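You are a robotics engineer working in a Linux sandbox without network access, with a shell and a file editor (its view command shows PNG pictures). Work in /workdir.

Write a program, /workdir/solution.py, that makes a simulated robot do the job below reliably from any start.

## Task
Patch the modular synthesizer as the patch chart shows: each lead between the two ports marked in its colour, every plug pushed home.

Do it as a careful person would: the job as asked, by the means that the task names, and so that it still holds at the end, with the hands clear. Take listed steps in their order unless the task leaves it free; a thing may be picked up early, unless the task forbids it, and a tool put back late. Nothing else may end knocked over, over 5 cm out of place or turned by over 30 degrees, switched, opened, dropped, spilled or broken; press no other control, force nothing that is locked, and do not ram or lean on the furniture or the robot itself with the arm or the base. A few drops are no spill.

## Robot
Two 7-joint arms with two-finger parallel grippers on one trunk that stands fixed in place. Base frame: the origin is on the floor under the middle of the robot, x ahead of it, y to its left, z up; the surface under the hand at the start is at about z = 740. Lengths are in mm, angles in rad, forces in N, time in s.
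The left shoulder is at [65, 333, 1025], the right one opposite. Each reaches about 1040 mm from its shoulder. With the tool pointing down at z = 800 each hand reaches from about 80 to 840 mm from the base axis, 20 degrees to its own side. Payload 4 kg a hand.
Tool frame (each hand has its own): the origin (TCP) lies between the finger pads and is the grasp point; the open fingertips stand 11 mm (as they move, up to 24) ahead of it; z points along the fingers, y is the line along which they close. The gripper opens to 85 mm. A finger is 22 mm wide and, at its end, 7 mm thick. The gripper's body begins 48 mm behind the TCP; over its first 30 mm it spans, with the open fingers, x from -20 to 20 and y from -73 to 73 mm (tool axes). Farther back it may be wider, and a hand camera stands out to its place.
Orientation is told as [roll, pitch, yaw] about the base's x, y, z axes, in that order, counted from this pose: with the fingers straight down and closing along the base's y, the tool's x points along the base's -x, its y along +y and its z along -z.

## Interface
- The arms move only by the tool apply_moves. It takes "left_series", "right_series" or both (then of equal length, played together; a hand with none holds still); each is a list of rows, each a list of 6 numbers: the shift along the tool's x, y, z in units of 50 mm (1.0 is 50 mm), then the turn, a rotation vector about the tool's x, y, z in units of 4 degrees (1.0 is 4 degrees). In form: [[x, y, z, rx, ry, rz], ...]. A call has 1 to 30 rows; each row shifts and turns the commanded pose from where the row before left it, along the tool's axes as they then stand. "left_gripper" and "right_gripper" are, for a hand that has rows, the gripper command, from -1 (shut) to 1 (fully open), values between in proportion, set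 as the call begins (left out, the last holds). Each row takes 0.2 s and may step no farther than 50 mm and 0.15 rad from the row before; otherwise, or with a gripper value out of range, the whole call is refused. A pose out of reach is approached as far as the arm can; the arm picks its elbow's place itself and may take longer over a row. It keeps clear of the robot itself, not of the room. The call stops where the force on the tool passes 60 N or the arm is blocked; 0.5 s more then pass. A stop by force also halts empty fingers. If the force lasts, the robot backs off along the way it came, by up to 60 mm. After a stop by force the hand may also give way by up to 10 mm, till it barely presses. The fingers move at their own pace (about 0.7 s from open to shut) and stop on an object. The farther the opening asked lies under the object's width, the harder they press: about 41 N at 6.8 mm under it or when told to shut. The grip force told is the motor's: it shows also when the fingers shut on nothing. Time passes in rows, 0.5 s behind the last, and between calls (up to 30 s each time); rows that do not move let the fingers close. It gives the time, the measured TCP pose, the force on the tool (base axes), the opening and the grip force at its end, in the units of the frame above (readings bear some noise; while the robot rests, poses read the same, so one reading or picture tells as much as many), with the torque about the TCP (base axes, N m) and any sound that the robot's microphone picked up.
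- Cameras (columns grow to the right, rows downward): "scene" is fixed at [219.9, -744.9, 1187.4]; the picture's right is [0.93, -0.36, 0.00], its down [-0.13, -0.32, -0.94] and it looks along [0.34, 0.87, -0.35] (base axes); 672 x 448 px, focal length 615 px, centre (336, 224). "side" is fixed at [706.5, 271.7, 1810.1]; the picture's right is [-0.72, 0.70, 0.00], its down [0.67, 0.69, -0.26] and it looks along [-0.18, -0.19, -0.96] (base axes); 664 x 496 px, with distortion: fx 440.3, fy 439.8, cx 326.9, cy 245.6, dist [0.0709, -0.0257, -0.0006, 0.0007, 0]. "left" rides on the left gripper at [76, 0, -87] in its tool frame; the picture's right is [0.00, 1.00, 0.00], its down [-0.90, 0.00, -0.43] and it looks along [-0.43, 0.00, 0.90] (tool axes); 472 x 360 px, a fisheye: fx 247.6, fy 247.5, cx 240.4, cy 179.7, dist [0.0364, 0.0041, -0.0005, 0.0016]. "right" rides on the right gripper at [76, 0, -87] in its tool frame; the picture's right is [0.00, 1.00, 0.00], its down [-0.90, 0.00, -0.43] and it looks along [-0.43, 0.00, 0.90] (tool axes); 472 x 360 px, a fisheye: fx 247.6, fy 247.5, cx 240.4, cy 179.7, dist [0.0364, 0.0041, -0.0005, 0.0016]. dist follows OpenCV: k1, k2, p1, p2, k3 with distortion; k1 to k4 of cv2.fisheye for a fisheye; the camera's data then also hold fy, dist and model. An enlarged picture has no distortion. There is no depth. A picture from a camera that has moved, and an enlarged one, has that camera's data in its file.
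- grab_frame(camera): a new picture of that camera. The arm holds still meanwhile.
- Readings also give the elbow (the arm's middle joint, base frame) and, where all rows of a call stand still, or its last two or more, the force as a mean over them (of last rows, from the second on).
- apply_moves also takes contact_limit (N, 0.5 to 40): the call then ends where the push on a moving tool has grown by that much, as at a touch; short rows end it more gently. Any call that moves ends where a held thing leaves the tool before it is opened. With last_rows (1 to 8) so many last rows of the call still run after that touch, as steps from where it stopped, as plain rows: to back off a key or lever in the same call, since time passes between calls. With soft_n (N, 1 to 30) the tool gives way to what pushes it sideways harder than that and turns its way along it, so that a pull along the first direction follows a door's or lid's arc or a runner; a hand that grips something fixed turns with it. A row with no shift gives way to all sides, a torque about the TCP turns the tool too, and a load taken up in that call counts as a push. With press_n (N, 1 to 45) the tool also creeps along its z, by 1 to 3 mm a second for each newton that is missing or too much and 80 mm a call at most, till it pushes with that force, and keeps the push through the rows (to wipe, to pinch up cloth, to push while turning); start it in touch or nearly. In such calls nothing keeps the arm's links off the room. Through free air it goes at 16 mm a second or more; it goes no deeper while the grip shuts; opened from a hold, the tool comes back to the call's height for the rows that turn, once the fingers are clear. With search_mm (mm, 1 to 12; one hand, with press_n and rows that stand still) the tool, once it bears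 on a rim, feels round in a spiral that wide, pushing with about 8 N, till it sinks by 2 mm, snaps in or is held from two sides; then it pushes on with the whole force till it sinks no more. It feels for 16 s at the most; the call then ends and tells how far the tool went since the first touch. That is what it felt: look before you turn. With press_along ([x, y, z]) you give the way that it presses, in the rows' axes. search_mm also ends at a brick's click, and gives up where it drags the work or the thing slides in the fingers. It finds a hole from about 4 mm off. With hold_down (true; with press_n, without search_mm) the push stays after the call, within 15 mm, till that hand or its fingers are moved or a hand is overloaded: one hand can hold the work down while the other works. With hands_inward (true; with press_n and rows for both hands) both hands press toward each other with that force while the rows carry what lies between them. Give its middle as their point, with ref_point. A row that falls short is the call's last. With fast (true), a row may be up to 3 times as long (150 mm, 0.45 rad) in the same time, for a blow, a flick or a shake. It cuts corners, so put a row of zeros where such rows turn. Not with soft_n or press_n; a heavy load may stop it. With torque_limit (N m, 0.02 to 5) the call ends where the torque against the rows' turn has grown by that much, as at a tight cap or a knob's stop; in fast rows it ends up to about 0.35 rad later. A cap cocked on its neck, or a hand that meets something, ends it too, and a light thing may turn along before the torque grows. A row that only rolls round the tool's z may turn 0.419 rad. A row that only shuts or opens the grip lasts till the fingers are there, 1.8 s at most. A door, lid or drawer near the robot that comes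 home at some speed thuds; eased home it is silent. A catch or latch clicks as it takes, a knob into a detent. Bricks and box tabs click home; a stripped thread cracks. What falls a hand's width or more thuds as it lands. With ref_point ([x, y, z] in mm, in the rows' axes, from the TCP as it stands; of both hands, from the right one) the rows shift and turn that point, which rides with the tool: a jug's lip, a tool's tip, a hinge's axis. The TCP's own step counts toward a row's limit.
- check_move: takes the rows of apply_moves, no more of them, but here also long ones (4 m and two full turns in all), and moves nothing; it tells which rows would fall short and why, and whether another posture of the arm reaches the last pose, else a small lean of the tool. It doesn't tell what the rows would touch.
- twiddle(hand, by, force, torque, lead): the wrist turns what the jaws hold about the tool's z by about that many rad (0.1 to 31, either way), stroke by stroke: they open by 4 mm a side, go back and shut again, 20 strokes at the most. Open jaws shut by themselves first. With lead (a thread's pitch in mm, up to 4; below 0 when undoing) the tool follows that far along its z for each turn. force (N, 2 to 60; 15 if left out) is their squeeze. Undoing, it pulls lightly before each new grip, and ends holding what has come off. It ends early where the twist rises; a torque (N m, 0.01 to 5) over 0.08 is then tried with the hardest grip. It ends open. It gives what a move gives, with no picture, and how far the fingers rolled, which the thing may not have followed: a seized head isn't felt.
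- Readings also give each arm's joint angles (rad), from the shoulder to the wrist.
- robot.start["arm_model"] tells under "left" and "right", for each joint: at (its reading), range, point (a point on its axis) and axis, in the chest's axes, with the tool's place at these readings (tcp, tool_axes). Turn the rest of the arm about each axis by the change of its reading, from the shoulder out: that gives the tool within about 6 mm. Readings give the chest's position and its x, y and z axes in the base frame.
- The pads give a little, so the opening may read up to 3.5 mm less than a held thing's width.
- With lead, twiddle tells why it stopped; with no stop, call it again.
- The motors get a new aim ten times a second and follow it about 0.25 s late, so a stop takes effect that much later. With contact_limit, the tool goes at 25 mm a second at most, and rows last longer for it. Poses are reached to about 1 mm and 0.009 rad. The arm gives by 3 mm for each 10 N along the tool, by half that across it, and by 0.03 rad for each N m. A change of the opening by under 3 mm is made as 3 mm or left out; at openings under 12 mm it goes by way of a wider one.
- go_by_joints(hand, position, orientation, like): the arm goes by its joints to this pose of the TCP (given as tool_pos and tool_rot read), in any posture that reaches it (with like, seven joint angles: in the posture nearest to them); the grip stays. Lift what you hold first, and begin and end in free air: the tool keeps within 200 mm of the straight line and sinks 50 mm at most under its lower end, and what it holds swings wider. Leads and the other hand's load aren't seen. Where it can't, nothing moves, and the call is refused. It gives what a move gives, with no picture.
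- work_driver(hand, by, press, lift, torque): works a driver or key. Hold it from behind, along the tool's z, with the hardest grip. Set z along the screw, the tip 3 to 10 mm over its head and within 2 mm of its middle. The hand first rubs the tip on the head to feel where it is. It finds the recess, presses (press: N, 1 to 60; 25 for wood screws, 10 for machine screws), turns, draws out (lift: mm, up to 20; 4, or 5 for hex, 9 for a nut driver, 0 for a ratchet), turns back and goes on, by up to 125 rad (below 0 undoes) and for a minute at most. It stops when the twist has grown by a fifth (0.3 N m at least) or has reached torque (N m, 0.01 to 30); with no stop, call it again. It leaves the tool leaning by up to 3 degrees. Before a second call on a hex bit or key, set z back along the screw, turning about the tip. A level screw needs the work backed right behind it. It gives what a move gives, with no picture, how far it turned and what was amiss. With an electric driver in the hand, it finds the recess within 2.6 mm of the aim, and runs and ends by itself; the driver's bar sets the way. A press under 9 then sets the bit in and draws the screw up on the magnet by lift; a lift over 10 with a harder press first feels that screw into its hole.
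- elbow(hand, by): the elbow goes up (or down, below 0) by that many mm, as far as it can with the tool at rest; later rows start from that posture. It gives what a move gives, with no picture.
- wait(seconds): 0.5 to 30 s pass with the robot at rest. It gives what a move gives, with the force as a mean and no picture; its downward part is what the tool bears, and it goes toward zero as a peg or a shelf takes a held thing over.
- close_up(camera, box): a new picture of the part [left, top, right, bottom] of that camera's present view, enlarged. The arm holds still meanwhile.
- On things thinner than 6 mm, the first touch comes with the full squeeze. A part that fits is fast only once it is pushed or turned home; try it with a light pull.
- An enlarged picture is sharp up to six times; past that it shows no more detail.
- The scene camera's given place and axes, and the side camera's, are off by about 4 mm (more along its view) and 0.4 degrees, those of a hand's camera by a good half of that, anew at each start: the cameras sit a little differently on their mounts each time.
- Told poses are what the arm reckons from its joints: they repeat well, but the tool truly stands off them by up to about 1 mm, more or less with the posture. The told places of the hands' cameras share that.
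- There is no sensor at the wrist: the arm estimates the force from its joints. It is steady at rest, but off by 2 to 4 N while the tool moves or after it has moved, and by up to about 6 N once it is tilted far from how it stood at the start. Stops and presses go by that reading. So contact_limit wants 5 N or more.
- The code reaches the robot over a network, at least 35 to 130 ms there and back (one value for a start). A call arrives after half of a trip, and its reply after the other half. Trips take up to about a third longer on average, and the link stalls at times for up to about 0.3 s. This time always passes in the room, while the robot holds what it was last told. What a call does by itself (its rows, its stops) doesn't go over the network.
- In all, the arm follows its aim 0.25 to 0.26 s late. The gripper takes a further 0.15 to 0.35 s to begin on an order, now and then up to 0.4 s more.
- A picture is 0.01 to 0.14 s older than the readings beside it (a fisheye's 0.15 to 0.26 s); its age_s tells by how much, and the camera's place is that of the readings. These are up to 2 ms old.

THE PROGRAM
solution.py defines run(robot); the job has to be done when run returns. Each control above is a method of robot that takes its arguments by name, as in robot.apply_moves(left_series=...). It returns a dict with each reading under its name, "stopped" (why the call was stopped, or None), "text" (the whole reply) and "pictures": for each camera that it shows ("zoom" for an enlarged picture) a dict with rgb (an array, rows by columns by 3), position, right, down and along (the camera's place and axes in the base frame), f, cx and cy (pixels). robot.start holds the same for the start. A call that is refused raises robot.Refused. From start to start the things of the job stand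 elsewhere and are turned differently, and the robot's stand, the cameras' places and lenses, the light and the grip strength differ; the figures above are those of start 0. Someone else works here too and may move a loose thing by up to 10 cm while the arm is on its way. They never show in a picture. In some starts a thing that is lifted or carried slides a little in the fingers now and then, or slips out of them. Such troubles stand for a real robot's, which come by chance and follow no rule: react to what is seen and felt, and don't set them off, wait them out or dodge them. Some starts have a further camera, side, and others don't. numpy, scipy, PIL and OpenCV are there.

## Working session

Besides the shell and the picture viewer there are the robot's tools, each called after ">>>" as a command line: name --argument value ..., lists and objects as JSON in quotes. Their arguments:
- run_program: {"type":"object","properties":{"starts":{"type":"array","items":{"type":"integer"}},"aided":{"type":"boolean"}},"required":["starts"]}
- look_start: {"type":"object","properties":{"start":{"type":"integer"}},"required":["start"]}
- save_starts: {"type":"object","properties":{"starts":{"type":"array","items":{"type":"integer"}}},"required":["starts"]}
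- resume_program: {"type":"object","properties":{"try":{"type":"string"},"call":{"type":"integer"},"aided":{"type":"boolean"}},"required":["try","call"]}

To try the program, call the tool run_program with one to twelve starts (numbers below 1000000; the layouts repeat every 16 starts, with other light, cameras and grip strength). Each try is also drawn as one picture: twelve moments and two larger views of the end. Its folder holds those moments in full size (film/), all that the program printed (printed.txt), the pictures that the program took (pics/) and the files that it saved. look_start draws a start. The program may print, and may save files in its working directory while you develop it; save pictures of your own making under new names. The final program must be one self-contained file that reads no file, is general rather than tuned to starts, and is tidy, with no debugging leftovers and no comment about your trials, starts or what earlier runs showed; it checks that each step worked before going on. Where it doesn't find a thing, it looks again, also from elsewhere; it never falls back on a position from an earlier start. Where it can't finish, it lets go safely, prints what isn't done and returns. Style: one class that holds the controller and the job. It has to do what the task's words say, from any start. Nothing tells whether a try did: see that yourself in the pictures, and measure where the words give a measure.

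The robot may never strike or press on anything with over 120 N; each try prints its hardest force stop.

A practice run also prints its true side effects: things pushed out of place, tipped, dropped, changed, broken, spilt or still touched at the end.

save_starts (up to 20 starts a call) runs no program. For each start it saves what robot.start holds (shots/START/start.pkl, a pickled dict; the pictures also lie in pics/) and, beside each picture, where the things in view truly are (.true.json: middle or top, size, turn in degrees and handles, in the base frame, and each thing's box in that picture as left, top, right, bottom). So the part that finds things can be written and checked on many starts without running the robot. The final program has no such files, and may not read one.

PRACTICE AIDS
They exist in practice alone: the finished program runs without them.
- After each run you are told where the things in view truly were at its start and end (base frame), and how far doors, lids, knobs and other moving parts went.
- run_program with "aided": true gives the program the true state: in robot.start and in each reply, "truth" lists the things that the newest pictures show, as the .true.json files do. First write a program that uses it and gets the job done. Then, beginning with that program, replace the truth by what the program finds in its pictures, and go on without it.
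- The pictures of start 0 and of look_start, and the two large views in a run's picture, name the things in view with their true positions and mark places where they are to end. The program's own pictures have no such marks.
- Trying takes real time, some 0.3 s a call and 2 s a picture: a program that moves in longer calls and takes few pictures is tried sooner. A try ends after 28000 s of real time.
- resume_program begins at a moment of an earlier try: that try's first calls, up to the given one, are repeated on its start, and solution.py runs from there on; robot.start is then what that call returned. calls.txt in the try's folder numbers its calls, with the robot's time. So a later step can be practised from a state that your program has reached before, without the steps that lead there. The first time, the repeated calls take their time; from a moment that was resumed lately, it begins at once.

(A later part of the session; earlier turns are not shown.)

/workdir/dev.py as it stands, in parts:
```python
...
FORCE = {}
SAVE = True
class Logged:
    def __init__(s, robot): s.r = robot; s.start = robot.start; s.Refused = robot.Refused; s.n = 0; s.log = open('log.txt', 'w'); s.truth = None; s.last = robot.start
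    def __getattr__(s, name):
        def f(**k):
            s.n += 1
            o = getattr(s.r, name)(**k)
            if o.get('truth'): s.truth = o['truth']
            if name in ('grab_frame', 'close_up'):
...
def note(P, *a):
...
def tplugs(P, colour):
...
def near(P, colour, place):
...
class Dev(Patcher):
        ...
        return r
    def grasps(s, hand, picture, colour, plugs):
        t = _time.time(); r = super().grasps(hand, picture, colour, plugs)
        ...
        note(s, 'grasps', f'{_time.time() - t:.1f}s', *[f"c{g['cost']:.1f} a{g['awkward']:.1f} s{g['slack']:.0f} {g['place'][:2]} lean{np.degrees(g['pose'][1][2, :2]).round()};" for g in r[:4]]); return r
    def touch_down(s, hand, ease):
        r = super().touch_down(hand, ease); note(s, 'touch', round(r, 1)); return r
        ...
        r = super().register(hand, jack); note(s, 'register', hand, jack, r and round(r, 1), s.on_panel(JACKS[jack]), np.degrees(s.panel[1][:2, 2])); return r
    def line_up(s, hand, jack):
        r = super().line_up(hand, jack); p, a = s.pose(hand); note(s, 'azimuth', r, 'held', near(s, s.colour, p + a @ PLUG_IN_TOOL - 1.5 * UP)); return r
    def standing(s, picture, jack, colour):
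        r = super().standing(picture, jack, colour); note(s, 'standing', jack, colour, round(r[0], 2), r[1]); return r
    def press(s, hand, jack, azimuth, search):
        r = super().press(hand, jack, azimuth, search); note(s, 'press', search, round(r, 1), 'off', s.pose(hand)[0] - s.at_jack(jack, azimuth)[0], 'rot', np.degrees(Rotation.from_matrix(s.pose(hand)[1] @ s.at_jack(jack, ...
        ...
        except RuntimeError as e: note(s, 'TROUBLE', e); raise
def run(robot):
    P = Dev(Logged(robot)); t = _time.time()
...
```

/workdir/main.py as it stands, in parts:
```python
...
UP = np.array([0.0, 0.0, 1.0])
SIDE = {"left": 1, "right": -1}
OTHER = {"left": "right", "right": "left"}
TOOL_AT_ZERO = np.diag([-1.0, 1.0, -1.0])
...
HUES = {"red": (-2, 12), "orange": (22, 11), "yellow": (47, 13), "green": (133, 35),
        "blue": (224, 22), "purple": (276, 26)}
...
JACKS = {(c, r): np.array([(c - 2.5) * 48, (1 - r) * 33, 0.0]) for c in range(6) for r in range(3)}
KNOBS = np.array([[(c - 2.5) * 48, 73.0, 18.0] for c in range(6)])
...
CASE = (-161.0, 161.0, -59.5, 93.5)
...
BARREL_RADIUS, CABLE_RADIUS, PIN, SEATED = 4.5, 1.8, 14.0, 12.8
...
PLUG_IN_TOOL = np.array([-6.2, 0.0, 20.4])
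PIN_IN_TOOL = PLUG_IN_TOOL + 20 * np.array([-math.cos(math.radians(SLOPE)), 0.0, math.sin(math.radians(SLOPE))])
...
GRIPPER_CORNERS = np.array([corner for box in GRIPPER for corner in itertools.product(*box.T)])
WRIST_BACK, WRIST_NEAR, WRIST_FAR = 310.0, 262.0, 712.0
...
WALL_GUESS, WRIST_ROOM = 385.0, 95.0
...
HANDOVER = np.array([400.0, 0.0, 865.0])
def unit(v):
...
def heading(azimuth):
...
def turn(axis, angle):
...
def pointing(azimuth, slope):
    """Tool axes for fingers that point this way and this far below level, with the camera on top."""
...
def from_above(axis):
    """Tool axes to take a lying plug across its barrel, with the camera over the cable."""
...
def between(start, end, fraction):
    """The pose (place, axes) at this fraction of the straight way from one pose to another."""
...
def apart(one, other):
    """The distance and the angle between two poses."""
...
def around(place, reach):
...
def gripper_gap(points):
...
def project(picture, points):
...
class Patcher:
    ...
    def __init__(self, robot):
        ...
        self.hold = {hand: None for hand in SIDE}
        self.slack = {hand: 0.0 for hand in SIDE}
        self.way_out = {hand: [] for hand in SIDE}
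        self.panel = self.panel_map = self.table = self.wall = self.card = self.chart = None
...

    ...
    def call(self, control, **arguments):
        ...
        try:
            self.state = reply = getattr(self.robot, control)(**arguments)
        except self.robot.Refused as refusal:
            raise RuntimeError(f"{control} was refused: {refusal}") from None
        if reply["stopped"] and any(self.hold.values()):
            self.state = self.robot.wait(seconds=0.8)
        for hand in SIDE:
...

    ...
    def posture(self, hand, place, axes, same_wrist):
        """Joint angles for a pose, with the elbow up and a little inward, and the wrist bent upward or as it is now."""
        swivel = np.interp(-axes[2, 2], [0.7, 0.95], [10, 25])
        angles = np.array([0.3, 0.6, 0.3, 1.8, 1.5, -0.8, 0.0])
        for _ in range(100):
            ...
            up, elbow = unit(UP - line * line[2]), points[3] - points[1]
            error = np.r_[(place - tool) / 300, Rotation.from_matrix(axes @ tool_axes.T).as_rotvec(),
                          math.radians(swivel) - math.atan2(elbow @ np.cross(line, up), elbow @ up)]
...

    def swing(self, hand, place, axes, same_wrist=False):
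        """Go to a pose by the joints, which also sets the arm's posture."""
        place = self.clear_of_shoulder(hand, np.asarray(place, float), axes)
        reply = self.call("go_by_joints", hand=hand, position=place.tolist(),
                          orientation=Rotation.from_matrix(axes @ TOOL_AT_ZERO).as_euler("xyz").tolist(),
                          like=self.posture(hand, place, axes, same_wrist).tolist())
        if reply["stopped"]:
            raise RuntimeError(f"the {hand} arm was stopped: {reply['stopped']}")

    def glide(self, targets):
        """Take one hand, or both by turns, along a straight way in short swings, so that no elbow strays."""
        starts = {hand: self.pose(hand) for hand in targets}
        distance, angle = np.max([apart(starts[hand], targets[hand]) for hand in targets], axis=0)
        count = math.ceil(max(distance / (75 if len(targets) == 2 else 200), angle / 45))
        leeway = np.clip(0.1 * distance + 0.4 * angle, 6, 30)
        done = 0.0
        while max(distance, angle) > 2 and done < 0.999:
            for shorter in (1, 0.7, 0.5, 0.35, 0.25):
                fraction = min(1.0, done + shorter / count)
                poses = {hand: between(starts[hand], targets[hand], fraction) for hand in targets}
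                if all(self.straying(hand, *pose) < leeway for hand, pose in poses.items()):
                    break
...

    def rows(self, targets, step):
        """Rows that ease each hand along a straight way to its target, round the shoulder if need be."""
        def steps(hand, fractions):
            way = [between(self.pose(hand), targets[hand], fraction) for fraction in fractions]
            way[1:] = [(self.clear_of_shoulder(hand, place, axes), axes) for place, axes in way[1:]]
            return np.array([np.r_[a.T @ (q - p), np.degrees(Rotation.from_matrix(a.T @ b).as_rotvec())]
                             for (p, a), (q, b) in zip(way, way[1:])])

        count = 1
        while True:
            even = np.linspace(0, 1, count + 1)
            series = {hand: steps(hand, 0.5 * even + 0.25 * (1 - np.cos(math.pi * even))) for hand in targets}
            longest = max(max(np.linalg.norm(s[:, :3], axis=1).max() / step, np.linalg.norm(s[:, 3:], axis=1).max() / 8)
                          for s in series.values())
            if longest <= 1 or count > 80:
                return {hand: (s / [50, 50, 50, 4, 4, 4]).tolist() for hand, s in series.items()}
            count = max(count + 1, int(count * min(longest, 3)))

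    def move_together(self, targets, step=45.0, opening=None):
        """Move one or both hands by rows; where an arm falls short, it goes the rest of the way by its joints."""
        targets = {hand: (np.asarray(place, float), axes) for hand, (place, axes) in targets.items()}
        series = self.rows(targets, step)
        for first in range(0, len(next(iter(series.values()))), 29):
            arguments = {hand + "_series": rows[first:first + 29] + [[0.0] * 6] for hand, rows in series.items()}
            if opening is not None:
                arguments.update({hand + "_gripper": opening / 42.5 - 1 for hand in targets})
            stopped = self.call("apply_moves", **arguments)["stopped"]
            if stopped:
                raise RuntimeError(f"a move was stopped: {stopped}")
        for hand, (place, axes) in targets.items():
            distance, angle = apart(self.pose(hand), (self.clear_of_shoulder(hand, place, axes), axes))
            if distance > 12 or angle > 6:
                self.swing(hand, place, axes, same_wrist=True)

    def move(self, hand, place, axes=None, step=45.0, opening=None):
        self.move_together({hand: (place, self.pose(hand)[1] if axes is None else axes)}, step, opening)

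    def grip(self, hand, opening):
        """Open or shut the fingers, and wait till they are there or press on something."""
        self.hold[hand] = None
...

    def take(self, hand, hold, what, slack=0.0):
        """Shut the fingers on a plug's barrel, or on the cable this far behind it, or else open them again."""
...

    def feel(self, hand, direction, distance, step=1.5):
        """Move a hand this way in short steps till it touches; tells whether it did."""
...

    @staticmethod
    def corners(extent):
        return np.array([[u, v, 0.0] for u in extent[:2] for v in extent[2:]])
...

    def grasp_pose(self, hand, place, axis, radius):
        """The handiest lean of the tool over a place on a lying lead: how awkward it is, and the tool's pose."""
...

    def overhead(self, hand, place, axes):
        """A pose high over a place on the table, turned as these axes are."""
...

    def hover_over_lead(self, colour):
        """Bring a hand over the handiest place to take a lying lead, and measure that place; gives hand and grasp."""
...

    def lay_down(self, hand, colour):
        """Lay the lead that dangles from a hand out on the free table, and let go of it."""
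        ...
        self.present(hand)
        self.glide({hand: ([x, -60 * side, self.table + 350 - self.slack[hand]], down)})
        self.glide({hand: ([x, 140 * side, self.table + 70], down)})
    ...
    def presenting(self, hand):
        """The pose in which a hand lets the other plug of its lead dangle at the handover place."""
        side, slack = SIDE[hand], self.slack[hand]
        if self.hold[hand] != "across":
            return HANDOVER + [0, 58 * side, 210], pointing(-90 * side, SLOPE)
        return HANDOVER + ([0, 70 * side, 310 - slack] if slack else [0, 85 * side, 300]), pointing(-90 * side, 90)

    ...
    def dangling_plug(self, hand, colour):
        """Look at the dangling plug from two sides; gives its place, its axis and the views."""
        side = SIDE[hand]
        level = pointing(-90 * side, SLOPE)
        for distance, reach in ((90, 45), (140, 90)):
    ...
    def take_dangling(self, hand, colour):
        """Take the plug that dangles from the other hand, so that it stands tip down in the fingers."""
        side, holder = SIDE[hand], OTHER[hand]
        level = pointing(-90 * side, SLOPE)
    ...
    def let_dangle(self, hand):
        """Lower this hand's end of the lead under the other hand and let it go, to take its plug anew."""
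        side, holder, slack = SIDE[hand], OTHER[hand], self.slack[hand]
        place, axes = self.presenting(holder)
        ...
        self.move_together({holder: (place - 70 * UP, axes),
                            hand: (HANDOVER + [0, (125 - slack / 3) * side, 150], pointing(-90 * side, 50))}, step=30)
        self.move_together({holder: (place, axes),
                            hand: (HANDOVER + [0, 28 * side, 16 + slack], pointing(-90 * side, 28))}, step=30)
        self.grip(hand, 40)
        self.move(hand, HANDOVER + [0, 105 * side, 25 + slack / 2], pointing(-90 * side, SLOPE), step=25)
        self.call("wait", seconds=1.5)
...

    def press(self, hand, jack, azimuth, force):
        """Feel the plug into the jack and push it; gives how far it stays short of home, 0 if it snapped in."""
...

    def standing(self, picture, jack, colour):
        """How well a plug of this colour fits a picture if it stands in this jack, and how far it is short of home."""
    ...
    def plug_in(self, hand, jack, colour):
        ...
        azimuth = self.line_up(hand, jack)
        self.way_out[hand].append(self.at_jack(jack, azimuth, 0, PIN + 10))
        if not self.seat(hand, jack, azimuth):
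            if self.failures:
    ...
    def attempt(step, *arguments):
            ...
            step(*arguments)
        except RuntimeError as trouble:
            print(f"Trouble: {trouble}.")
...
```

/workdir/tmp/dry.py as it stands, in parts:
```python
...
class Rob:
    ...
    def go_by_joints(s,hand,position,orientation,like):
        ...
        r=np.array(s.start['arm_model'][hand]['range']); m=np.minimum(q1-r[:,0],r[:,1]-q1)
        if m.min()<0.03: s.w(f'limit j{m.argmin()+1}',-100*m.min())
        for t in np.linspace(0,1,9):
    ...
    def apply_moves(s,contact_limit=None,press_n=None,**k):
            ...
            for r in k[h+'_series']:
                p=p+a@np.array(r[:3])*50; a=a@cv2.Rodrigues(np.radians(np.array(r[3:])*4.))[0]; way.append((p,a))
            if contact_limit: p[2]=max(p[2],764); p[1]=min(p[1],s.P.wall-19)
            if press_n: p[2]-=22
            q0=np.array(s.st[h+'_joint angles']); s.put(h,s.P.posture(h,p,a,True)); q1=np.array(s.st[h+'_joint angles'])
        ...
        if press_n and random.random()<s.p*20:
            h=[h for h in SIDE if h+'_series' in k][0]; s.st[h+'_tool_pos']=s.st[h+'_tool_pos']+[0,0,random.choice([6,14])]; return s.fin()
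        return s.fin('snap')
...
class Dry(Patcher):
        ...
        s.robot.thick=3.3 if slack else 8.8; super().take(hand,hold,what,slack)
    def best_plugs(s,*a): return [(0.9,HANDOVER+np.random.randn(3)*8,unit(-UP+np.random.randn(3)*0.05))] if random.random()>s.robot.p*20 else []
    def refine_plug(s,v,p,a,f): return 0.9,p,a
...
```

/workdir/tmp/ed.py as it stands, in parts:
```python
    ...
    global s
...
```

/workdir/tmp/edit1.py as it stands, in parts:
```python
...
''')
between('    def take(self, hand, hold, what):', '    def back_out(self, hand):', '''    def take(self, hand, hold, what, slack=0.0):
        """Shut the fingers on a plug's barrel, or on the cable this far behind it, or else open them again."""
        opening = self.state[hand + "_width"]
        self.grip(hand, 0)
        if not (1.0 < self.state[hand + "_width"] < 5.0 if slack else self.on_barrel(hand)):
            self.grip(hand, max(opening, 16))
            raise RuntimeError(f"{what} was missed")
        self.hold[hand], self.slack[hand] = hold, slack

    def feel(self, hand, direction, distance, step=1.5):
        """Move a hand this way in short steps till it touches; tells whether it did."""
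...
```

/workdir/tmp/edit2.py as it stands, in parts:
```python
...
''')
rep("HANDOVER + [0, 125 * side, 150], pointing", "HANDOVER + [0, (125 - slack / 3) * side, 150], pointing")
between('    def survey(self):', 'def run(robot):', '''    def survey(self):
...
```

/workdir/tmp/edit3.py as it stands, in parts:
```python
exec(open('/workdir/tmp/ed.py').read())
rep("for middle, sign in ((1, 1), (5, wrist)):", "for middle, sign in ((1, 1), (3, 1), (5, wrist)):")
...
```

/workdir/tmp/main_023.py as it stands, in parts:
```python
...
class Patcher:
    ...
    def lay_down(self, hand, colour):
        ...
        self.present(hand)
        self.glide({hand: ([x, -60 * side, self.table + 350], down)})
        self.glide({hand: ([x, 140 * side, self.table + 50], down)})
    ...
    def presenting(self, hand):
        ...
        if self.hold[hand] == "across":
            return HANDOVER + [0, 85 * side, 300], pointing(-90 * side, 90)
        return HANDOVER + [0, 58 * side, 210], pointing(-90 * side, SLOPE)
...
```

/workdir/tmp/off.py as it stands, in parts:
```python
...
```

```bash
cd /workdir && cp main.py tmp/main_027.py && cat > tmp/edit4.py <<'EOF'
exec(open('/workdir/tmp/ed.py').read())

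rep('''        self.slack = {hand: 0.0 for hand in SIDE}\n''', '')
rep('''        try:
            self.state = reply = getattr(self.robot, control)(**arguments)
        except self.robot.Refused as refusal:
            raise RuntimeError(f"{control} was refused: {refusal}") from None
''', '''        self.state = reply = getattr(self.robot, control)(**arguments)
''')

rep('''        swivel = np.interp(-axes[2, 2], [0.7, 0.95], [10, 25])
        angles =''', '''        angles =''')
rep('''            error = np.r_[(place - tool) / 300,''', '''            lean = unit(elbow) @ unit((points[5] - points[1]) * [1, 1, 0])
            swivel = max(np.interp(-axes[2, 2], [0.7, 0.95], [10, 25]), np.interp(lean, [0.1, 0.45], [28, 10]))
            error = np.r_[(place - tool) / 300,''')

between('''    def swing(self''', '''    def glide(self''', '''    def swing(self, hand, place, axes, same_wrist=False):
        """Go to a pose by the joints, which also sets the arm's posture; by rows if there is no such way."""
        place = self.clear_of_shoulder(hand, np.asarray(place, float), axes)
        orientation = Rotation.from_matrix(axes @ TOOL_AT_ZERO).as_euler("xyz").tolist()
        for like in (self.posture(hand, place, axes, same_wrist).tolist(), list(self.state[hand + "_joint angles"])):
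            try:
                reply = self.call("go_by_joints", hand=hand, position=place.tolist(), orientation=orientation, like=like)
            except self.robot.Refused:
                continue
            if reply["stopped"]:
                raise RuntimeError(f"the {hand} arm was stopped: {reply['stopped']}")
            return
        self.play(self.rows({hand: (place, axes)}, 30))
        if not self.is_at(hand, place, axes):
            raise RuntimeError(f"the {hand} arm found no way")

    def is_at(self, hand, place, axes):
        distance, angle = apart(self.pose(hand), (self.clear_of_shoulder(hand, place, axes), axes))
        return distance < 12 and angle < 6

''')

between('''    def rows(self''', '''    def move(self''', '''    def rows(self, targets, step):
        """Rows that ease each hand along a straight way to its target, round the shoulder if need be."""
        def count(starts, ends, spare):
            distance, angle = np.max([apart(starts[hand], ends[hand]) for hand in targets], axis=0)
            return max(1, math.ceil(spare * max(distance / step, angle / 8)))

        starts = before = {hand: self.pose(hand) for hand in targets}
        series = {hand: [] for hand in targets}
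        for even in np.linspace(0, 1, count(starts, targets, 1.3) + 1)[1:]:
            eased = 0.5 * even + 0.25 * (1 - math.cos(math.pi * even))
            poses = {hand: between(starts[hand], targets[hand], eased) for hand in targets}
            poses = {hand: (self.clear_of_shoulder(hand, *pose), pose[1]) for hand, pose in poses.items()}
            parts = np.linspace(0, 1, count(before, poses, 1) + 1)
            for hand in targets:
                way = [between(before[hand], poses[hand], part) for part in parts]
                series[hand] += [[*(a.T @ (q - p) / 50), *(Rotation.from_matrix(a.T @ b).as_rotvec(degrees=True) / 4)]
                                 for (p, a), (q, b) in zip(way, way[1:])]
            before = poses
        return series

    def play(self, series, opening=None):
        """Play rows for one or both hands, in as many calls as it takes."""
        for first in range(0, len(next(iter(series.values()))), 29):
            arguments = {hand + "_series": rows[first:first + 29] + [[0.0] * 6] for hand, rows in series.items()}
            if opening is not None:
                arguments.update({hand + "_gripper": opening / 42.5 - 1 for hand in series})
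            stopped = self.call("apply_moves", **arguments)["stopped"]
            if stopped:
                raise RuntimeError(f"a move was stopped: {stopped}")

    def move_together(self, targets, step=45.0, opening=None):
        """Move one or both hands by rows; where an arm falls short, it goes the rest of the way by its joints."""
        targets = {hand: (np.asarray(place, float), axes) for hand, (place, axes) in targets.items()}
        self.play(self.rows(targets, step), opening)
        for hand, target in targets.items():
            if not self.is_at(hand, *target):
                self.swing(hand, *target, same_wrist=True)

''')

between('''    def take(self''', '''    def feel(self''', '''    def take(self, hand, hold, what):
        """Shut the fingers on a plug's barrel, or else open them again."""
        opening = self.state[hand + "_width"]
        self.grip(hand, 0)
        if not self.on_barrel(hand):
            self.grip(hand, opening)
            raise RuntimeError(f"{what} was missed")
        self.hold[hand] = hold

''')

between('''    def grasp_pose(self''', '''    def overhead(self''', '''    def grasp_pose(self, hand, place, axis, draw=0.0):
        """The handiest lean of the tool over a lying plug, or over a cable that is to be drawn this far; gives how
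        awkward it is, and the tool's pose."""
        radius = CABLE_RADIUS if draw else BARREL_RADIUS
        way = np.linspace(0, draw, 3 if draw else 1)[:, None] * -axis
        plugs = [JACKS[jack] + height * UP for jack in self.seated for height in (20, 40, 60)]
        solid = np.vstack([plane_grid(*self.panel, CASE, 6.0).reshape(-1, 3), self.on_panel([*KNOBS, *plugs]), self.card])
        solid = solid[np.linalg.norm((solid - place)[:, :2], axis=1) < 200 + draw]
        leans = []
        for pitch, roll in itertools.product(range(-24, 25, 8), range(-20, 21, 2)):
            axes = turn(np.cross(axis, UP), pitch) @ turn(axis, roll) @ from_above(axis)
            tools = place - (26 - radius) * axes[:, 2] + way
            raised_finger = (2 + 12 / radius) * abs(math.sin(math.radians(roll)))
            reach = np.linalg.norm(self.wrist_offset(hand, tools, axes), axis=1)
            stretch = max(0, reach.max() - WRIST_FAR, WRIST_NEAR - reach.min())
            leans.append((25 * (1 + axes[2, 2]) + 15 * max(0, raised_finger - 0.5) ** 2 + stretch ** 2 / 8, tools, axes))
        best = math.inf, None
        for cost, tools, axes in sorted(leans, key=lambda lean: lean[0]):
            if cost < best[0]:
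                leftmost = max((GRIPPER_CORNERS @ axes[1]).max(), 0.7 * WRIST_ROOM - WRIST_BACK * axes[1, 2])
                gap = min(gripper_gap((solid - tools[:, None]) @ axes).min(initial=99),
                          self.wall - tools[:, 1].max() - leftmost)
                best = min(best, (cost + max(0, 14 - gap) ** 2 / 8, (tools[0], axes)), key=lambda option: option[0])
        return best

    def grasps(self, hand, colour, middle, reach):
        """Look at a lying lead; gives the ways to take it, the handiest first: by a plug, or else by the cable
        behind a plug, to draw that plug into the open."""
        picture = self.zoom(hand, around(middle, [reach + 40, reach + 40, 0]))
        plugs = self.lying_plugs(picture, colour, middle, reach)
        if not plugs:
            raise RuntimeError(f"the {colour} lead is no longer where it was")
        likeness = {each: self.colour_map(picture, each, plugs[0][1]) for each in [*HUES, "black"]}
        others = np.max([image for each, image in likeness.items() if each != colour], axis=0)
        along, beside = np.meshgrid(np.arange(-13, 14, 2.0), np.arange(-21, 22, 2.0))
        grasps = []
        for _, plug, plug_axis in plugs:
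            spots = [(plug, plug_axis, 0.0)]
            if reach > 50:
                way, scores = self.trace_cable(picture, likeness[colour], plug, plug_axis, 19)
                spots += [(way[k - 1:k + 2].mean(0) + (CABLE_RADIUS - BARREL_RADIUS) * UP,
                           unit(way[k - 3] - way[k + 3]), 40.0 + 5 * k)
                          for k in range(3, 16, 3) if scores[k - 2:k + 3].min() > 0.45 and scores[:k].mean() > 0.45]
            for place, axis, draw in spots:
                awkward, pose = self.grasp_pose(hand, place, axis, draw)
                pixels = project(picture, place + along[..., None] * axis + beside[..., None] * np.cross(axis, UP))
                clutter = np.maximum(sample(others, pixels), sample(likeness[colour], pixels) * (abs(beside) > 8))
                cost = awkward + self.shunned(place) + 40 * clutter[abs(beside) > 4].mean() + (15 + draw / 100) * (draw > 0)
                grasps.append({"cost": cost, "feasible": awkward < 20, "pose": pose, "place": place, "axis": axis, "draw": draw})
        return sorted(grasps, key=lambda grasp: (not grasp["feasible"], grasp["cost"]))

''')

between('''    def hover_over_lead(self''', '''    def lay_down(self''', '''    def fly_to_lead(self, colour):
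        """Bring the nearer hand high over the handier plug of a lying lead; gives the hand and that plug's place."""
        if colour not in self.sighted:
            self.look_for([colour])
        if colour not in self.sighted:
            raise RuntimeError(f"the {colour} lead was not found on the table")
        place, axis = min(self.sighted.pop(colour), key=lambda plug: self.shunned(plug[0])
                          + min(10, self.grasp_pose(self.nearer_hand(plug[0]), *plug)[0]))
        hand = self.nearer_hand(place)
        self.park(OTHER[hand])
        if not self.points_down(hand):
            self.park(hand)
        self.swing(hand, *self.overhead(hand, place, from_above(axis)))
        return hand, place

    def sweep_from_wall(self, hand, x):
        """Draw a cable that lies along the wall away from it, with shut fingers that go down along the wall."""
        start = np.array([np.clip(x, 400, 860), self.wall - 40, self.table + 50])
        upright = self.within_reach(hand, start - 100 * heading(90), pointing(180, 90))
        axes = turn([1, 0, 0], 35) @ upright
        self.way_out[hand] = [self.overhead(hand, start, upright)]
        self.swing(hand, *self.way_out[hand][0])
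        self.move(hand, start + [0, -30, 60], axes, opening=0)
        self.move(hand, start, axes, step=15)
        self.way_out[hand].append((start + [0, -100, 60], upright))
        self.feel(hand, heading(90), 35)
        self.move(hand, self.pose(hand)[0] - 3 * heading(90), axes)
        self.touch_down(hand, 1.5)
        self.move(hand, self.pose(hand)[0] - 60 * heading(90), axes, step=6)
        self.move(hand, self.pose(hand)[0] - 55 * heading(90), turn([1, 0, 0], 10) @ upright, step=6)

    def draw_out(self, hand, grasp):
        """Pinch the cable under the fingers and draw it along the table, so that its plug follows."""
        self.grip(hand, 0)
        place, axes = self.pose(hand)
        place = place - grasp["draw"] * grasp["axis"] + 4 * UP
        self.move(hand, place, axes, step=8)
        self.grip(hand, 15)
        self.way_out[hand][-1] = place + 60 * UP, axes

    def pick_up(self, colour):
        """Take a lying lead by a plug and lift it, or else bring that plug to where it can be taken."""
        hand, place = self.fly_to_lead(colour)
        grasp = self.grasps(hand, colour, place, 100)[0]
        self.missed.append(grasp["place"])
        if not grasp["feasible"]:
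            if grasp["place"][1] > self.wall - 70:
                self.sweep_from_wall(hand, (grasp["place"] - 110 * grasp["axis"] * (not grasp["draw"]))[0])
            raise RuntimeError(f"the {colour} lead lay out of the fingers' reach")
        tool, axes = grasp["pose"]
        self.way_out[hand] = [self.overhead(hand, tool, axes)]
        if apart(self.pose(hand), grasp["pose"])[1] > 40:
            self.swing(hand, *self.way_out[hand][0])
        self.move(hand, tool - 100 * axes[:, 2], axes, opening=15 if grasp["draw"] else 18)
        if not grasp["draw"]:
            before, grasp = grasp, self.grasps(hand, colour, grasp["place"], 20)[0]
            if max(apart(before["pose"], grasp["pose"])) > 40:
                raise RuntimeError(f"the {colour} lead does not lie still")
            tool, axes = grasp["pose"]
        self.way_out[hand].append((tool + 60 * UP, axes))
        self.move(hand, tool + 50 * UP, axes, step=25)
        if self.touch_down(hand, 0.5 if grasp["draw"] else max(0.5, 2.2 - 12 * math.hypot(*axes[:2, 2]))) > 6:
            raise RuntimeError(f"the fingers came down on something beside the {colour} lead")
        if grasp["draw"]:
            self.draw_out(hand, grasp)
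            self.sighted[colour] = [(grasp["place"], grasp["axis"])]
        else:
            self.take(hand, "across", f"the {colour} plug on the table")
            self.missed.clear()
            self.lift(hand)

    def lift(self, hand):
        """Lift a lead off the table till its other plug dangles, and bring it round before the synthesizer."""
        high, upright = self.way_out[hand].pop(0)
        self.move(hand, *self.way_out[hand].pop(), step=12)
        u, v, _ = self.in_panel(high)
        if v > CASE[2]:
            high = self.on_panel([-SIDE[hand] * max(abs(u), CASE[1] + 55), v, 0])
        high[2] = self.presenting(hand)[0][2]
        self.move(hand, high, self.within_reach(hand, high, upright), step=30)
        self.swing(hand, [HANDOVER[0] + 20, np.clip(high[1], -150, self.parked("left")[0][1]), high[2]],
                   from_above(-upright[:, 0]))

''')
rep('self.table + 350 - self.slack[hand]]', 'self.table + 350]')
rep('''        side, slack = SIDE[hand], self.slack[hand]
        if self.hold''', '''        side = SIDE[hand]
        if self.hold''')
rep('''([0, 70 * side, 310 - slack] if slack else [0, 85 * side, 300]), pointing''', '''[0, 85 * side, 300], pointing''')
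rep('''side, holder, slack = SIDE[hand], OTHER[hand], self.slack[hand]''', '''side, holder = SIDE[hand], OTHER[hand]''')
rep('(125 - slack / 3) * side', '125 * side')
rep('16 + slack]', '16]')
rep('25 + slack / 2]', '25]')

between('''    def press(self''', '''    def standing(self''', '''    def held_ahead(self, hand, colour):
        """How far the held plug stands ahead of its usual place, from the rim of its barrel against the light panel."""
        place, axes = self.pose(hand)
        ahead, rim = unit(axes[:, 2] * [1, 1, 0]), place + axes @ (0.4 * PLUG_IN_TOOL + 0.6 * PIN_IN_TOOL)
        offsets, bearings = np.arange(-12, 12.1, 0.25), np.radians(np.linspace(-45, 45, 10))
        arc = rim + BARREL_RADIUS * (np.outer(np.sin(bearings), axes[:, 1]) - np.outer(np.cos(bearings), ahead))
        picture = self.zoom(hand, around(rim, 25))
        likeness = self.colour_map(picture, colour, rim)
        paleness = np.log(cv2.GaussianBlur(picture["rgb"].astype(np.float32), (0, 0), 1.2).min(2) + 20)

        def on_arc(image, farther):
            return sample(image, project(picture, arc + (offsets[:, None, None] + farther) * ahead))

        scores = (np.median(on_arc(paleness, -0.7) - on_arc(paleness, 0.7), axis=1)
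                  * np.minimum(1, 2 * on_arc(likeness, 7).mean(1)) * (1 - on_arc(likeness, -2).mean(1)))
        return offsets[scores.argmax()] if scores.max() > 0.35 else 0.0

    def press(self, hand, rows, force, **options):
        """Push the held plug down while the rows run; tells whether it snapped home."""
        down = self.pose(hand)[1].T @ -UP
        reply = self.call("apply_moves", **{hand + "_series": rows}, press_n=force, press_along=down.tolist(), **options)
        return "snap" in reply["text"]

    def rock(self, hand, angle, force):
        """Push a plug that binds in its jack while rocking it about its pin; tells whether it snapped home."""
        phase = np.linspace(0, 2 * math.pi, 25)[:, None]
        level = np.cross([0, 1, 0], unit(PIN_IN_TOOL - PLUG_IN_TOOL))
        turns = np.diff(angle * (np.sin(phase) * [0, 1, 0] + 0.4 * np.sin(2 * phase) * level), axis=0) / 4
        rows = np.pad(turns, ((3, 2), (3, 0))).tolist()
        return self.press(hand, rows, force, ref_point=PIN_IN_TOOL.tolist())

    def seat(self, hand, jack, colour, azimuth):
        """Feel the held plug into its jack and push it home, leant a little against the way that the wrist gives."""
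        self.move(hand, *self.at_jack(jack, azimuth, 0, 40), step=15)
        ahead = self.held_ahead(hand, colour)
        place, axes = self.at_jack(jack, azimuth, ahead, PIN + 8)
        leant = turn(np.cross(UP, axes[:, 2]), 1.5) @ axes
        self.way_out[hand].append((place + 6 * UP, axes))
        self.move(hand, place + (axes - leant) @ PIN_IN_TOOL, leant, step=15)
        if self.press(hand, [[0.0] * 6] * 5, 30, search_mm=8 if self.failures else 5):
            return True
        in_jack = self.pose(hand)[0][2] < place[2] - PIN
        return in_jack and (self.rock(hand, 4, 22) or self.rock(hand, 8, 30))

''')
rep('''        self.way_out[hand].append(self.at_jack(jack, azimuth, 0, PIN + 10))
        if not self.seat(hand, jack, azimuth):''', '''        if not self.seat(hand, jack, colour, azimuth):''')
rep('''    @staticmethod
    def attempt(step, *arguments):''', '''    def attempt(self, step, *arguments):''')
rep('''        except RuntimeError as trouble:''', '''        except (RuntimeError, self.robot.Refused) as trouble:''')
save()
EOF
python3 tmp/edit4.py && python3 -m py_compile main.py && grep -n slack main.py; python3 -c "import scipy; print(scipy.__version__)"
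```

```text
1.16.1
```

```bash
cd /workdir && python3 - <<'EOF'
exec(open('/workdir/tmp/ed.py').read())
rep('[reach + 40, reach + 40, 0]','[reach + 45, reach + 45, 0]')
save()
s=open('dev.py').read()
between('''    def grasps(s,''','''    def touch_down(s''','''    def grasps(s, hand, colour, middle, reach):
        r = super().grasps(hand, colour, middle, reach)
        if colour in FORCE and not s.missed: r.sort(key=lambda g: g['cost'] + abs(g['draw'] - FORCE[colour]))
        note(s, 'grasps', *[f"c{g['cost']:.1f} {'' if g['feasible'] else 'NO '}d{g['draw']:.0f} {g['place'][:2]} lean{np.degrees(g['pose'][1][2, :2]).round()};" for g in r[:4]]); return r
    def held_ahead(s, hand, colour):
        r = super().held_ahead(hand, colour); p, a = s.pose(hand); T = tplugs(s, colour); n = p + a @ PLUG_IN_TOOL
        note(s, 'ahead', colour, r, *[f'true {(c - n) @ unit(a[:, 2] * [1, 1, 0]):.1f} dz {(c - n)[2]:.1f} tilt {t}' for c, t in T if np.linalg.norm(c - n) < 20]); return r
''')
between('''    def press(s,''','''def run(robot)''','''    def seat(s, hand, jack, colour, azimuth):
        s.aim = s.at_jack(jack, azimuth); return super().seat(hand, jack, colour, azimuth)
    def press(s, hand, rows, force, **k):
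        r = super().press(hand, rows, force, **k); note(s, 'press', force, 'rock' if 'ref_point' in k else 'search', r, 'off', s.pose(hand)[0] - s.aim[0]); return r
    def next_step(s, colour, pair):
        note(s, 'STEP', colour, s.hold); s.colour = colour; super().next_step(colour, pair)
    troubles = 0
    def attempt(s, step, *a):
        def noted(*a):
            try: step(*a)
            except (RuntimeError, s.robot.Refused) as e: note(s, 'TROUBLE', e); s.troubles += 1; raise
        if s.troubles > CAP: raise SystemError('too many troubles')
        return super().attempt(noted, *a)
''')
rep('''SAVE = True\n''','''SAVE = True\nCAP = 10\n''')
rep('''            o = getattr(s.r, name)(**k)
''','''            try: o = getattr(s.r, name)(**k)
            except s.Refused as e: s.log.write(f"{s.n} REFUSED {name} {e} {k if name != 'apply_moves' else ''}\\n"); raise
''')
rep('''    def line_up(s, hand, jack):
        r = super().line_up(hand, jack); p, a = s.pose(hand); note(s, 'azimuth', r, 'held', near(s, s.colour, p + a @ PLUG_IN_TOOL - 1.5 * UP)); return r
''','''    def line_up(s, hand, jack):
        r = super().line_up(hand, jack); note(s, 'azimuth', r); return r
''')
open('dev.py','w').write(s)
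s=open('tmp/dry.py').read()
between('''    def grasps(s,''','''    def best_plugs(s''','''    def grasps(s,hand,colour,middle,reach):
        G=[]
        for _,plug,axis in s.lying_plugs(None,colour,middle,reach):
            for draw in (0,55,85,115) if reach>50 else (0,):
                place=plug-max(0,draw-10)*axis; a,pose=s.grasp_pose(hand,place,axis,draw)
                G.append({'cost':a+s.shunned(place)+(15+draw/100)*(draw>0)+s.bias.setdefault((colour,draw),random.random()*BIAS),'feasible':a<20,'pose':pose,'place':place,'draw':draw,'axis':axis})
        if not G: raise RuntimeError('gone')
        G.sort(key=lambda g:(not g['feasible'],g['cost'])); s.last=colour; return G
    def draw_out(s,hand,g): super().draw_out(hand,g); s.lay[1][s.last]=[(0.9,g['place'],g['axis'])]; s.bias[s.last,0]=0
    def held_ahead(s,h,c): return 0.0
''')
rep("s.st[h+'_tool_pos']+[0,0,random.choice([6,14])]","s.st[h+'_tool_pos']+[0,0,random.choice([6,14])]")
rep("if press_n: p[2]-=22","if press_n: p[2]=815")
rep("        if m.min()<0.03: s.w(","        if abs(q1[1])<0.25: s.w('j2',100*(0.25-abs(q1[1])))\n        if abs(q1-q0).max()>2.2: s.w(f'big j{abs(q1-q0).argmax()+1}',10*abs(q1-q0).max())\n        if m.min()<0.03: s.w(")
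rep("                p=p+a@np.array(r[:3])*50;","                assert np.linalg.norm(r[:3])<=1 and np.linalg.norm(r[3:])*4<8.5\n                p=p+a@np.array(r[:3])*50;")
open('tmp/dry.py','w').write(s)
EOF
cd tmp && time python3 dry.py 0 0 1 2 3 4 5 6 7 8 9 10 11 12 13 14 15 2>&1 | cut -c1-200
```

```text
L0 calls 454 t 1075 seated 14 troubles 1 hold {'left': None, 'right': None}
L1 calls 454 t 1039 seated 14 troubles 1 hold {'left': None, 'right': None}
L2 calls 458 t 1057 seated 14 troubles 1 hold {'left': None, 'right': None}
L3 calls 455 t 1066 seated 14 troubles 1 hold {'left': None, 'right': None}
L4 calls 455 t 1046 seated 14 troubles 1 hold {'left': None, 'right': None}
L5 calls 457 t 1047 seated 14 troubles 1 hold {'left': None, 'right': None}
L6 calls 472 t 1073 seated 14 troubles 1 hold {'left': None, 'right': None}
L7 calls 453 t 1068 seated 14 troubles 1 hold {'left': None, 'right': None}
L8 calls 462 t 1075 seated 14 troubles 1 hold {'left': None, 'right': None}
L9 calls 467 t 1053 seated 14 troubles 1 hold {'left': None, 'right': None}
L10 calls 470 t 1074 seated 14 troubles 1 hold {'left': None, 'right': None}
L11 calls 479 t 1395 seated 12 troubles 19 hold {'left': None, 'right': None}
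e: the black lead lay out of the fingers' reach.
Trouble: the black lead lay out of the fingers' reach.
Trouble: the black lead lay out of the fingers' reach.
Trouble: the black lead lay out of the fingers' reach.
Trouble: the black lead lay out of the fingers' reach.
Trouble: the black lead lay out of the fingers' reach.
Trouble: the black lead lay out of the fingers' reach.
Trouble: the black lead lay out of the fingers' reach.
Trouble: the black lead lay out of the fingers' reach.
Trouble: the black lead lay out of the fingers' reach.
Trouble: the black lead lay out of the fingers' reach.
Trouble: the black lead lay out of the fingers' reach.
Not done, these leads are not patched: black.

L12 calls 458 t 1053 seated 14 troubles 1 hold {'left': None, 'right': None}
L13 calls 463 t 1054 seated 14 troubles 1 hold {'left': None, 'right': None}
L14 calls 451 t 1042 seated 14 troubles 1 hold {'left': None, 'right': None}
L15 calls 464 t 1083 seated 14 troubles 1 hold {'left': None, 'right': None}
('big j6', 'swing<unfold') [(28, 15), (28, 14), (28, 13)]
('big j7', 'swing<fly_to_lead<pick_up') [(38, 10), (38, 2), (35, 4)]
('big j7', 'swing<park<inspect') [(31, 11)]
('big j7', 'swing<park<look_for<fly_to_lead<pick_up') [(32, 11)]
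('big j7', 'swing<present<take_dangling') [(44, 10), (43, 2), (41, 13)]
('big j7', 'swing<unfold') [(37, 15), (37, 14), (37, 13)]
('dev', 'swing<unfold') [(377, 15), (377, 14), (377, 13)]
('leftrows', 'play<let_dangle') [(10, 15), (10, 14), (10, 13)]
('leftrows', 'play<move<lift<pick_up') [(10, 11), (10, 7)]
('limit j4', 'swing<glide<line_up<plug_in') [(-3, 0)]
('plugs', 'swing<glide<line_up<plug_in') [(13, 15), (13, 14), (13, 13)]
('plugs', 'swing<glide<plug_in') [(13, 15), (13, 14), (13, 13)]
('unreach', 'swing<move<lift<pick_up') [(25, 10)]
('unreach', 'swing<move<pick_up') [(25, 10), (25, 6)]
real	0m58.918s
user	1m52.166s
sys	0m0.805s
```

```bash
cd /workdir/tmp && cat > d3.py <<'EOF'
from dry import *
for i in range(16):
    R=Rob(0); P=Dry(R); R.P=P; P.lay=(lay[i][0],dict(lay[i][1])); P.panel=lay[i][0]; P.table=740; P.find_card(None); P.find_wall(None)
    out=[]
    for c in lay[i][1]:
        cs=[(round(P.grasp_pose(P.nearer_hand(p[1]),p[1],p[2])[0],1),p[1][:2].round()) for p in lay[i][1][c]]
        if min(x[0] for x in cs)>2: out.append((c,cs))
    print(i,P.panel[0].round(),out)
EOF
python3 d3.py | sed 's/np.float64//g; s/array//g'; grep -A12 "STEP black {'left': None, 'right': None}" ../runs/023_start59/log.txt | cut -c1-220 | head -30
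```

```text
0 [575.  97. 789.] []
1 [652.  98. 789.] []
2 [650.  90. 789.] []
3 [608.  93. 789.] []
4 [651.  90. 789.] []
5 [615.  96. 789.] []
6 [651. 103. 789.] [('orange', [((62.4), ([776., 230.])), ((12.6), ([816., 233.]))])]
7 [576. 102. 789.] []
8 [578.  83. 789.] []
9 [686. 186. 789.] []
10 [696.  89. 789.] []
11 [578.  99. 789.] [('black', [((24.7), ([824., 287.])), ((66.6), ([863., 278.]))])]
12 [623. 133. 789.] []
13 [689. 139. 789.] []
14 [628.  88. 789.] []
15 [587.  90. 789.] []
## STEP black {'left': None, 'right': None}
470 t964 go_by |r n0 [491.7 -61.9 939.3] w19.5 F[-2. -2. -1.] q[ 0.8  0.4  0.4  2.4  0.4 -0.7 -0.4] el[ 177. -219. 1413.] MARGIN j4 0.09 
471 t967 go_by |r n0 [ 482.3 -109.5  969.3] w19.5 F[-1. -2.  0.] q[ 0.5  0.3  0.5  2.4  1.3 -0.8 -0.7] el[ 178. -275. 1425.] 
472 t969 go_by |r n0 [ 478.  -129.9  983.1] w19.5 F[-1. -1. -1.] q[ 0.4  0.3  0.5  2.3  1.5 -1.  -0.7] el[ 180. -290. 1426.] 
473 t973 go_by |r n0 [ 449.5 -265.3 1070.4] w19.5 F[-1. -2. -0.] q[ 1.   0.3  1.3  1.6  2.7 -1.4 -1.4] el[ 143. -225. 1424.] 
474 t976 go_by |l n0 [ 344.7  139.7 1029.9] w19.5 F[ 0.  2. -1.] q[ 1.8  0.3  1.5  1.8  2.8 -1.3 -1.7] el[  46.  193. 1422.] 
475 t978 apply |l n6 [345.2 140.6 866.2] w19.5 F[-1.  1. -1.] q[ 1.4  0.6  1.2  2.1  2.5 -0.9 -1.4] el[ 107.  105. 1378.] 
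476 close_up {'camera': 'left', 'box': [151, 72, 329, 225]}
## lying black 60 0.75 [344.9 143.2 744.8] no truth;
477 t980 apply |l n5 [345.1 143.  865.9] w19.5 F[-0.  0. -1.] q[ 1.5  0.6  1.3  2.1  2.4 -1.  -1.8] el[ 100.   80. 1361.] 
478 close_up {'camera': 'left', 'box': [140, 42, 351, 244]}
## lying black 20 0.75 [345.  144.1 744.8] no truth;
479 t982 apply |l n6 [344.8 144.1 775.7] w19.5 F[ 0. -0. -1.] q[ 1.3  0.8  1.   2.2  2.1 -0.8 -1.5] el[ 158.   44. 1318.] 
```

```bash
cd /workdir && python3 - <<'EOF'
import json,glob
for i in range(16):
    seen={}
    for f in glob.glob(f'shots/{i}/pics/*.true.json'):
        T=json.load(open(f)); T=T if isinstance(T,list) else T.get('things',T)
        for t in T: seen[t['name']]=t
    if i==0: print(list(seen))
    for n,t in seen.items():
        if 'chart' in n or 'card' in n: print(i,n,{k:v for k,v in t.items() if k not in('name','box')})
EOF
grep -h "## wall\|## panel" runs/026*/log.txt runs/027*/log.txt
```

```text
['red lead', 'red plug', 'yellow lead', 'yellow plug', 'blue lead', 'blue plug', 'green lead', 'green plug', 'orange lead', 'orange plug', 'purple lead']
## panel [651.7  98.8 789.8] -8.1 [-0.   0.1]
## wall 495.836010426434 397.0 card [779.2 -81.2 740.2] [ 956.1  331.2 1024.9]
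## wall 497.1263063098523 397.0 card [779.2 -81.2 740.2] [ 956.1  331.2 1024.9]
## panel [652.   90.7 789.8] -0.8 [-0.   0.1]
## wall 497.71340931754924 407.0 card [ 787.8 -167.5  737.9] [ 957.3  243.8 1022.8]
## wall 496.9335009915095 406.0 card [ 787.8 -167.5  737.9] [ 957.3  243.8 1022.8]
## wall 495.9335009915095 405.0 card [ 787.8 -167.5  737.9] [ 957.3  243.8 1022.8]
## wall 496.9335009915095 406.0 card [ 787.8 -167.5  737.9] [ 957.3  243.8 1022.8]
## wall 496.9335009915095 406.0 card [ 787.8 -167.5  737.9] [ 957.3  243.8 1022.8]
## wall 497.9335009915095 407.0 card [ 787.8 -167.5  737.9] [ 957.3  243.8 1022.8]
## wall 496.47580690459705 406.0 card [ 787.8 -167.5  737.9] [ 957.3  243.8 1022.8]
## wall 499.33694826461794 409.0 card [ 787.8 -167.5  737.9] [ 957.3  243.8 1022.8]
## wall 496.33694826461794 406.0 card [ 787.8 -167.5  737.9] [ 957.3  243.8 1022.8]
## wall 498.33694826461794 408.0 card [ 787.8 -167.5  737.9] [ 957.3  243.8 1022.8]
## wall 496.33694826461794 406.0 card [ 787.8 -167.5  737.9] [ 957.3  243.8 1022.8]
## wall 498.33694826461794 408.0 card [ 787.8 -167.5  737.9] [ 957.3  243.8 1022.8]
## wall 496.33694826461794 406.0 card [ 787.8 -167.5  737.9] [ 957.3  243.8 1022.8]
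## wall 497.33694826461794 407.0 card [ 787.8 -167.5  737.9] [ 957.3  243.8 1022.8]
## wall 497.209583622719 406.0 card [ 787.8 -167.5  737.9] [ 957.3  243.8 1022.8]
## wall 496.209583622719 405.0 card [ 787.8 -167.5  737.9] [ 957.3  243.8 1022.8]
## wall 499.209583622719 408.0 card [ 787.8 -167.5  737.9] [ 957.3  243.8 1022.8]
## wall 497.209583622719 406.0 card [ 787.8 -167.5  737.9] [ 957.3  243.8 1022.8]
## wall 496.209583622719 405.0 card [ 787.8 -167.5  737.9] [ 957.3  243.8 1022.8]
## wall 497.9085968654224 407.0 card [ 787.8 -167.5  737.9] [ 957.3  243.8 1022.8]
## wall 497.9085968654224 407.0 card [ 787.8 -167.5  737.9] [ 957.3  243.8 1022.8]
## wall 495.9085968654224 405.0 card [ 787.8 -167.5  737.9] [ 957.3  243.8 1022.8]
## wall 498.9085968654224 408.0 card [ 787.8 -167.5  737.9] [ 957.3  243.8 1022.8]
## wall 496.9085968654224 406.0 card [ 787.8 -167.5  737.9] [ 957.3  243.8 1022.8]
## wall 497.9085968654224 407.0 card [ 787.8 -167.5  737.9] [ 957.3  243.8 1022.8]
## wall 495.9085968654224 405.0 card [ 787.8 -167.5  737.9] [ 957.3  243.8 1022.8]
## wall 496.9085968654224 406.0 card [ 787.8 -167.5  737.9] [ 957.3  243.8 1022.8]
## wall 497.9085968654224 407.0 card [ 787.8 -167.5  737.9] [ 957.3  243.8 1022.8]
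## wall 495.9085968654224 405.0 card [ 787.8 -167.5  737.9] [ 957.3  243.8 1022.8]
## wall 497.9085968654224 407.0 card [ 787.8 -167.5  737.9] [ 957.3  243.8 1022.8]
## wall 496.9085968654224 406.0 card [ 787.8 -167.5  737.9] [ 957.3  243.8 1022.8]
## panel [648.6 104.6 788.2] 1.0 [ 0.1 -0.1]
## wall 500.6131362180816 396.0 card [ 827.4 -124.9  739.3] [1002.5  285.1 1022.5]
## wall 499.61082435850534 396.0 card [ 827.4 -124.9  739.3] [1002.5  285.1 1022.5]
## wall 499.61082435850534 396.0 card [ 827.4 -124.9  739.3] [1002.5  285.1 1022.5]
## wall 499.7251360011778 396.0 card [ 827.4 -124.9  739.3] [1002.5  285.1 1022.5]
## wall 500.7251360011778 397.0 card [ 827.4 -124.9  739.3] [1002.5  285.1 1022.5]
## panel [624.5 133.7 789.1] -0.7 [-0.1 -0.2]
## wall 550.7341842410876 417.0 card [ 802.8 -120.7  738.7] [ 978.4  292.3 1023.2]
## wall 550.649651192851 417.0 card [ 802.8 -120.7  738.7] [ 978.4  292.3 1023.2]
## wall 548.649651192851 415.0 card [ 802.8 -120.7  738.7] [ 978.4  292.3 1023.2]
## wall 548.649651192851 415.0 card [ 802.8 -120.7  738.7] [ 978.4  292.3 1023.2]
## wall 549.649651192851 416.0 card [ 802.8 -120.7  738.7] [ 978.4  292.3 1023.2]
## wall 547.649651192851 414.0 card [ 802.8 -120.7  738.7] [ 978.4  292.3 1023.2]
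## wall 548.7180965945001 415.00000000000006 card [ 802.8 -120.7  738.7] [ 978.4  292.3 1023.2]
## wall 549.4437021748905 416.0 card [ 802.8 -120.7  738.7] [ 978.4  292.3 1023.2]
## wall 549.4437021748905 416.0 card [ 802.8 -120.7  738.7] [ 978.4  292.3 1023.2]
## panel [623.2 131.1 789.5] -1.2 [0.  0.2]
## wall 547.0993840071171 416.0 card [ 804.7 -124.7  739.5] [ 977.1  288.2 1024.8]
## panel [624.4 133.9 789.1] -0.7 [-0.1 -0.2]
## wall 550.8779385514334 417.0 card [ 803.  -120.9  738.8] [ 980.5  292.4 1022.1]
## panel [628.2  89.5 789.6] 3.7 [-0.   0.2]
## wall 497.46974385882146 408.0 card [ 782.3 -101.5  740.5] [ 959.8  311.  1024.9]
## panel [624.1 132.8 790.1] -1.0 [-0.1  0.1]
## wall 547.7960422122128 415.0 card [ 803.2 -121.2  741.1] [ 976.4  290.6 1025.5]
```

```bash
cd /workdir && python3 - <<'EOF'
exec(open('/workdir/tmp/ed.py').read())
rep('''        self.move(hand, tool - 100 * axes[:, 2], axes, opening=15 if grasp["draw"] else 18)
''','''        hover = tool - 100 * axes[:, 2]
        self.move(hand, hover, self.within_reach(hand, hover, axes), opening=15 if grasp["draw"] else 18)
''')
rep('''                grasps.append({"cost": cost, "feasible": awkward < 20, "pose": pose, "place": place, "axis": axis, "draw": draw})
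''','''                grasps.append({"cost": cost, "feasible": awkward < 20 + 4 * self.failures, "pose": pose,
                               "place": place, "axis": axis, "draw": draw})
''')
save()
EOF
sed -i "s/'feasible':a<20,/'feasible':a<20+4*s.failures,/" tmp/dry.py; cd tmp; BIAS=25 python3 dry.py 0.004 0 1 2 3 4 5 6 7 8 9 10 11 12 13 14 15 2>&1 | cut -c1-200
```

```text
L0 calls 586 t 1371 seated 14 troubles 10 hold {'left': None, 'right': None}
L1 calls 502 t 1191 seated 14 troubles 4 hold {'left': None, 'right': None}
L2 calls 503 t 1154 seated 14 troubles 4 hold {'left': None, 'right': None}
L3 calls 515 t 1191 seated 14 troubles 5 hold {'left': None, 'right': None}
L4 calls 502 t 1177 seated 14 troubles 4 hold {'left': None, 'right': None}
L5 calls 510 t 1169 seated 14 troubles 5 hold {'left': None, 'right': None}
L6 calls 513 t 1166 seated 14 troubles 4 hold {'left': None, 'right': None}
L7 calls 572 t 1375 seated 14 troubles 6 hold {'left': None, 'right': None}
L8 calls 554 t 1286 seated 14 troubles 4 hold {'left': None, 'right': None}
L9 calls 496 t 1095 seated 14 troubles 5 hold {'left': None, 'right': None}
L10 calls 504 t 1141 seated 14 troubles 3 hold {'left': None, 'right': None}
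L11 calls 515 t 1226 seated 14 troubles 6 hold {'left': None, 'right': None}
L12 calls 462 t 1060 seated 14 troubles 1 hold {'left': None, 'right': None}
L13 calls 528 t 1216 seated 14 troubles 5 hold {'left': None, 'right': None}
L14 calls 473 t 1081 seated 14 troubles 4 hold {'left': None, 'right': None}
L15 calls 471 t 1092 seated 14 troubles 2 hold {'left': None, 'right': None}
('big j5', 'swing<glide<present<take_dangling') [(45, 7)]
('big j6', 'swing<unfold') [(28, 15), (28, 14), (28, 13)]
('big j7', 'swing<fly_to_lead<pick_up') [(38, 10), (38, 2), (35, 4)]
('big j7', 'swing<park<look_for<fly_to_lead<pick_up') [(32, 13), (32, 11), (32, 4)]
('big j7', 'swing<present<take_dangling') [(44, 10), (43, 2), (41, 13)]
('big j7', 'swing<unfold') [(37, 15), (37, 14), (37, 13)]
('dev', 'swing<unfold') [(377, 15), (377, 14), (377, 13)]
('leftrows', 'feel<touch_down<pick_up') [(63, 0)]
('leftrows', 'grip<draw_out<pick_up') [(63, 0)]
('leftrows', 'play<let_dangle') [(10, 15), (10, 14), (10, 13)]
('leftrows', 'play<move<back_out') [(59, 0)]
('leftrows', 'play<move<draw_out<pick_up') [(63, 0), (62, 2)]
('leftrows', 'play<move<lift<pick_up') [(10, 11), (10, 7)]
('leftrows', 'play<move<pick_up') [(59, 2), (59, 0)]
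('leftrows', 'play<move<touch_down<pick_up') [(63, 0)]
('limit j4', 'swing<glide<line_up<plug_in') [(-3, 0)]
('plugs', 'swing<glide<line_up<plug_in') [(13, 15), (13, 14), (13, 13)]
('plugs', 'swing<glide<line_up<unplug') [(13, 6)]
('plugs', 'swing<glide<plug_in') [(13, 15), (13, 14), (13, 13)]
('plugs', 'swing<glide<present<take_dangling') [(13, 6)]
('unreach', 'swing<move<lift<pick_up') [(25, 10)]
('unreach', 'swing<move<pick_up') [(25, 10)]
```

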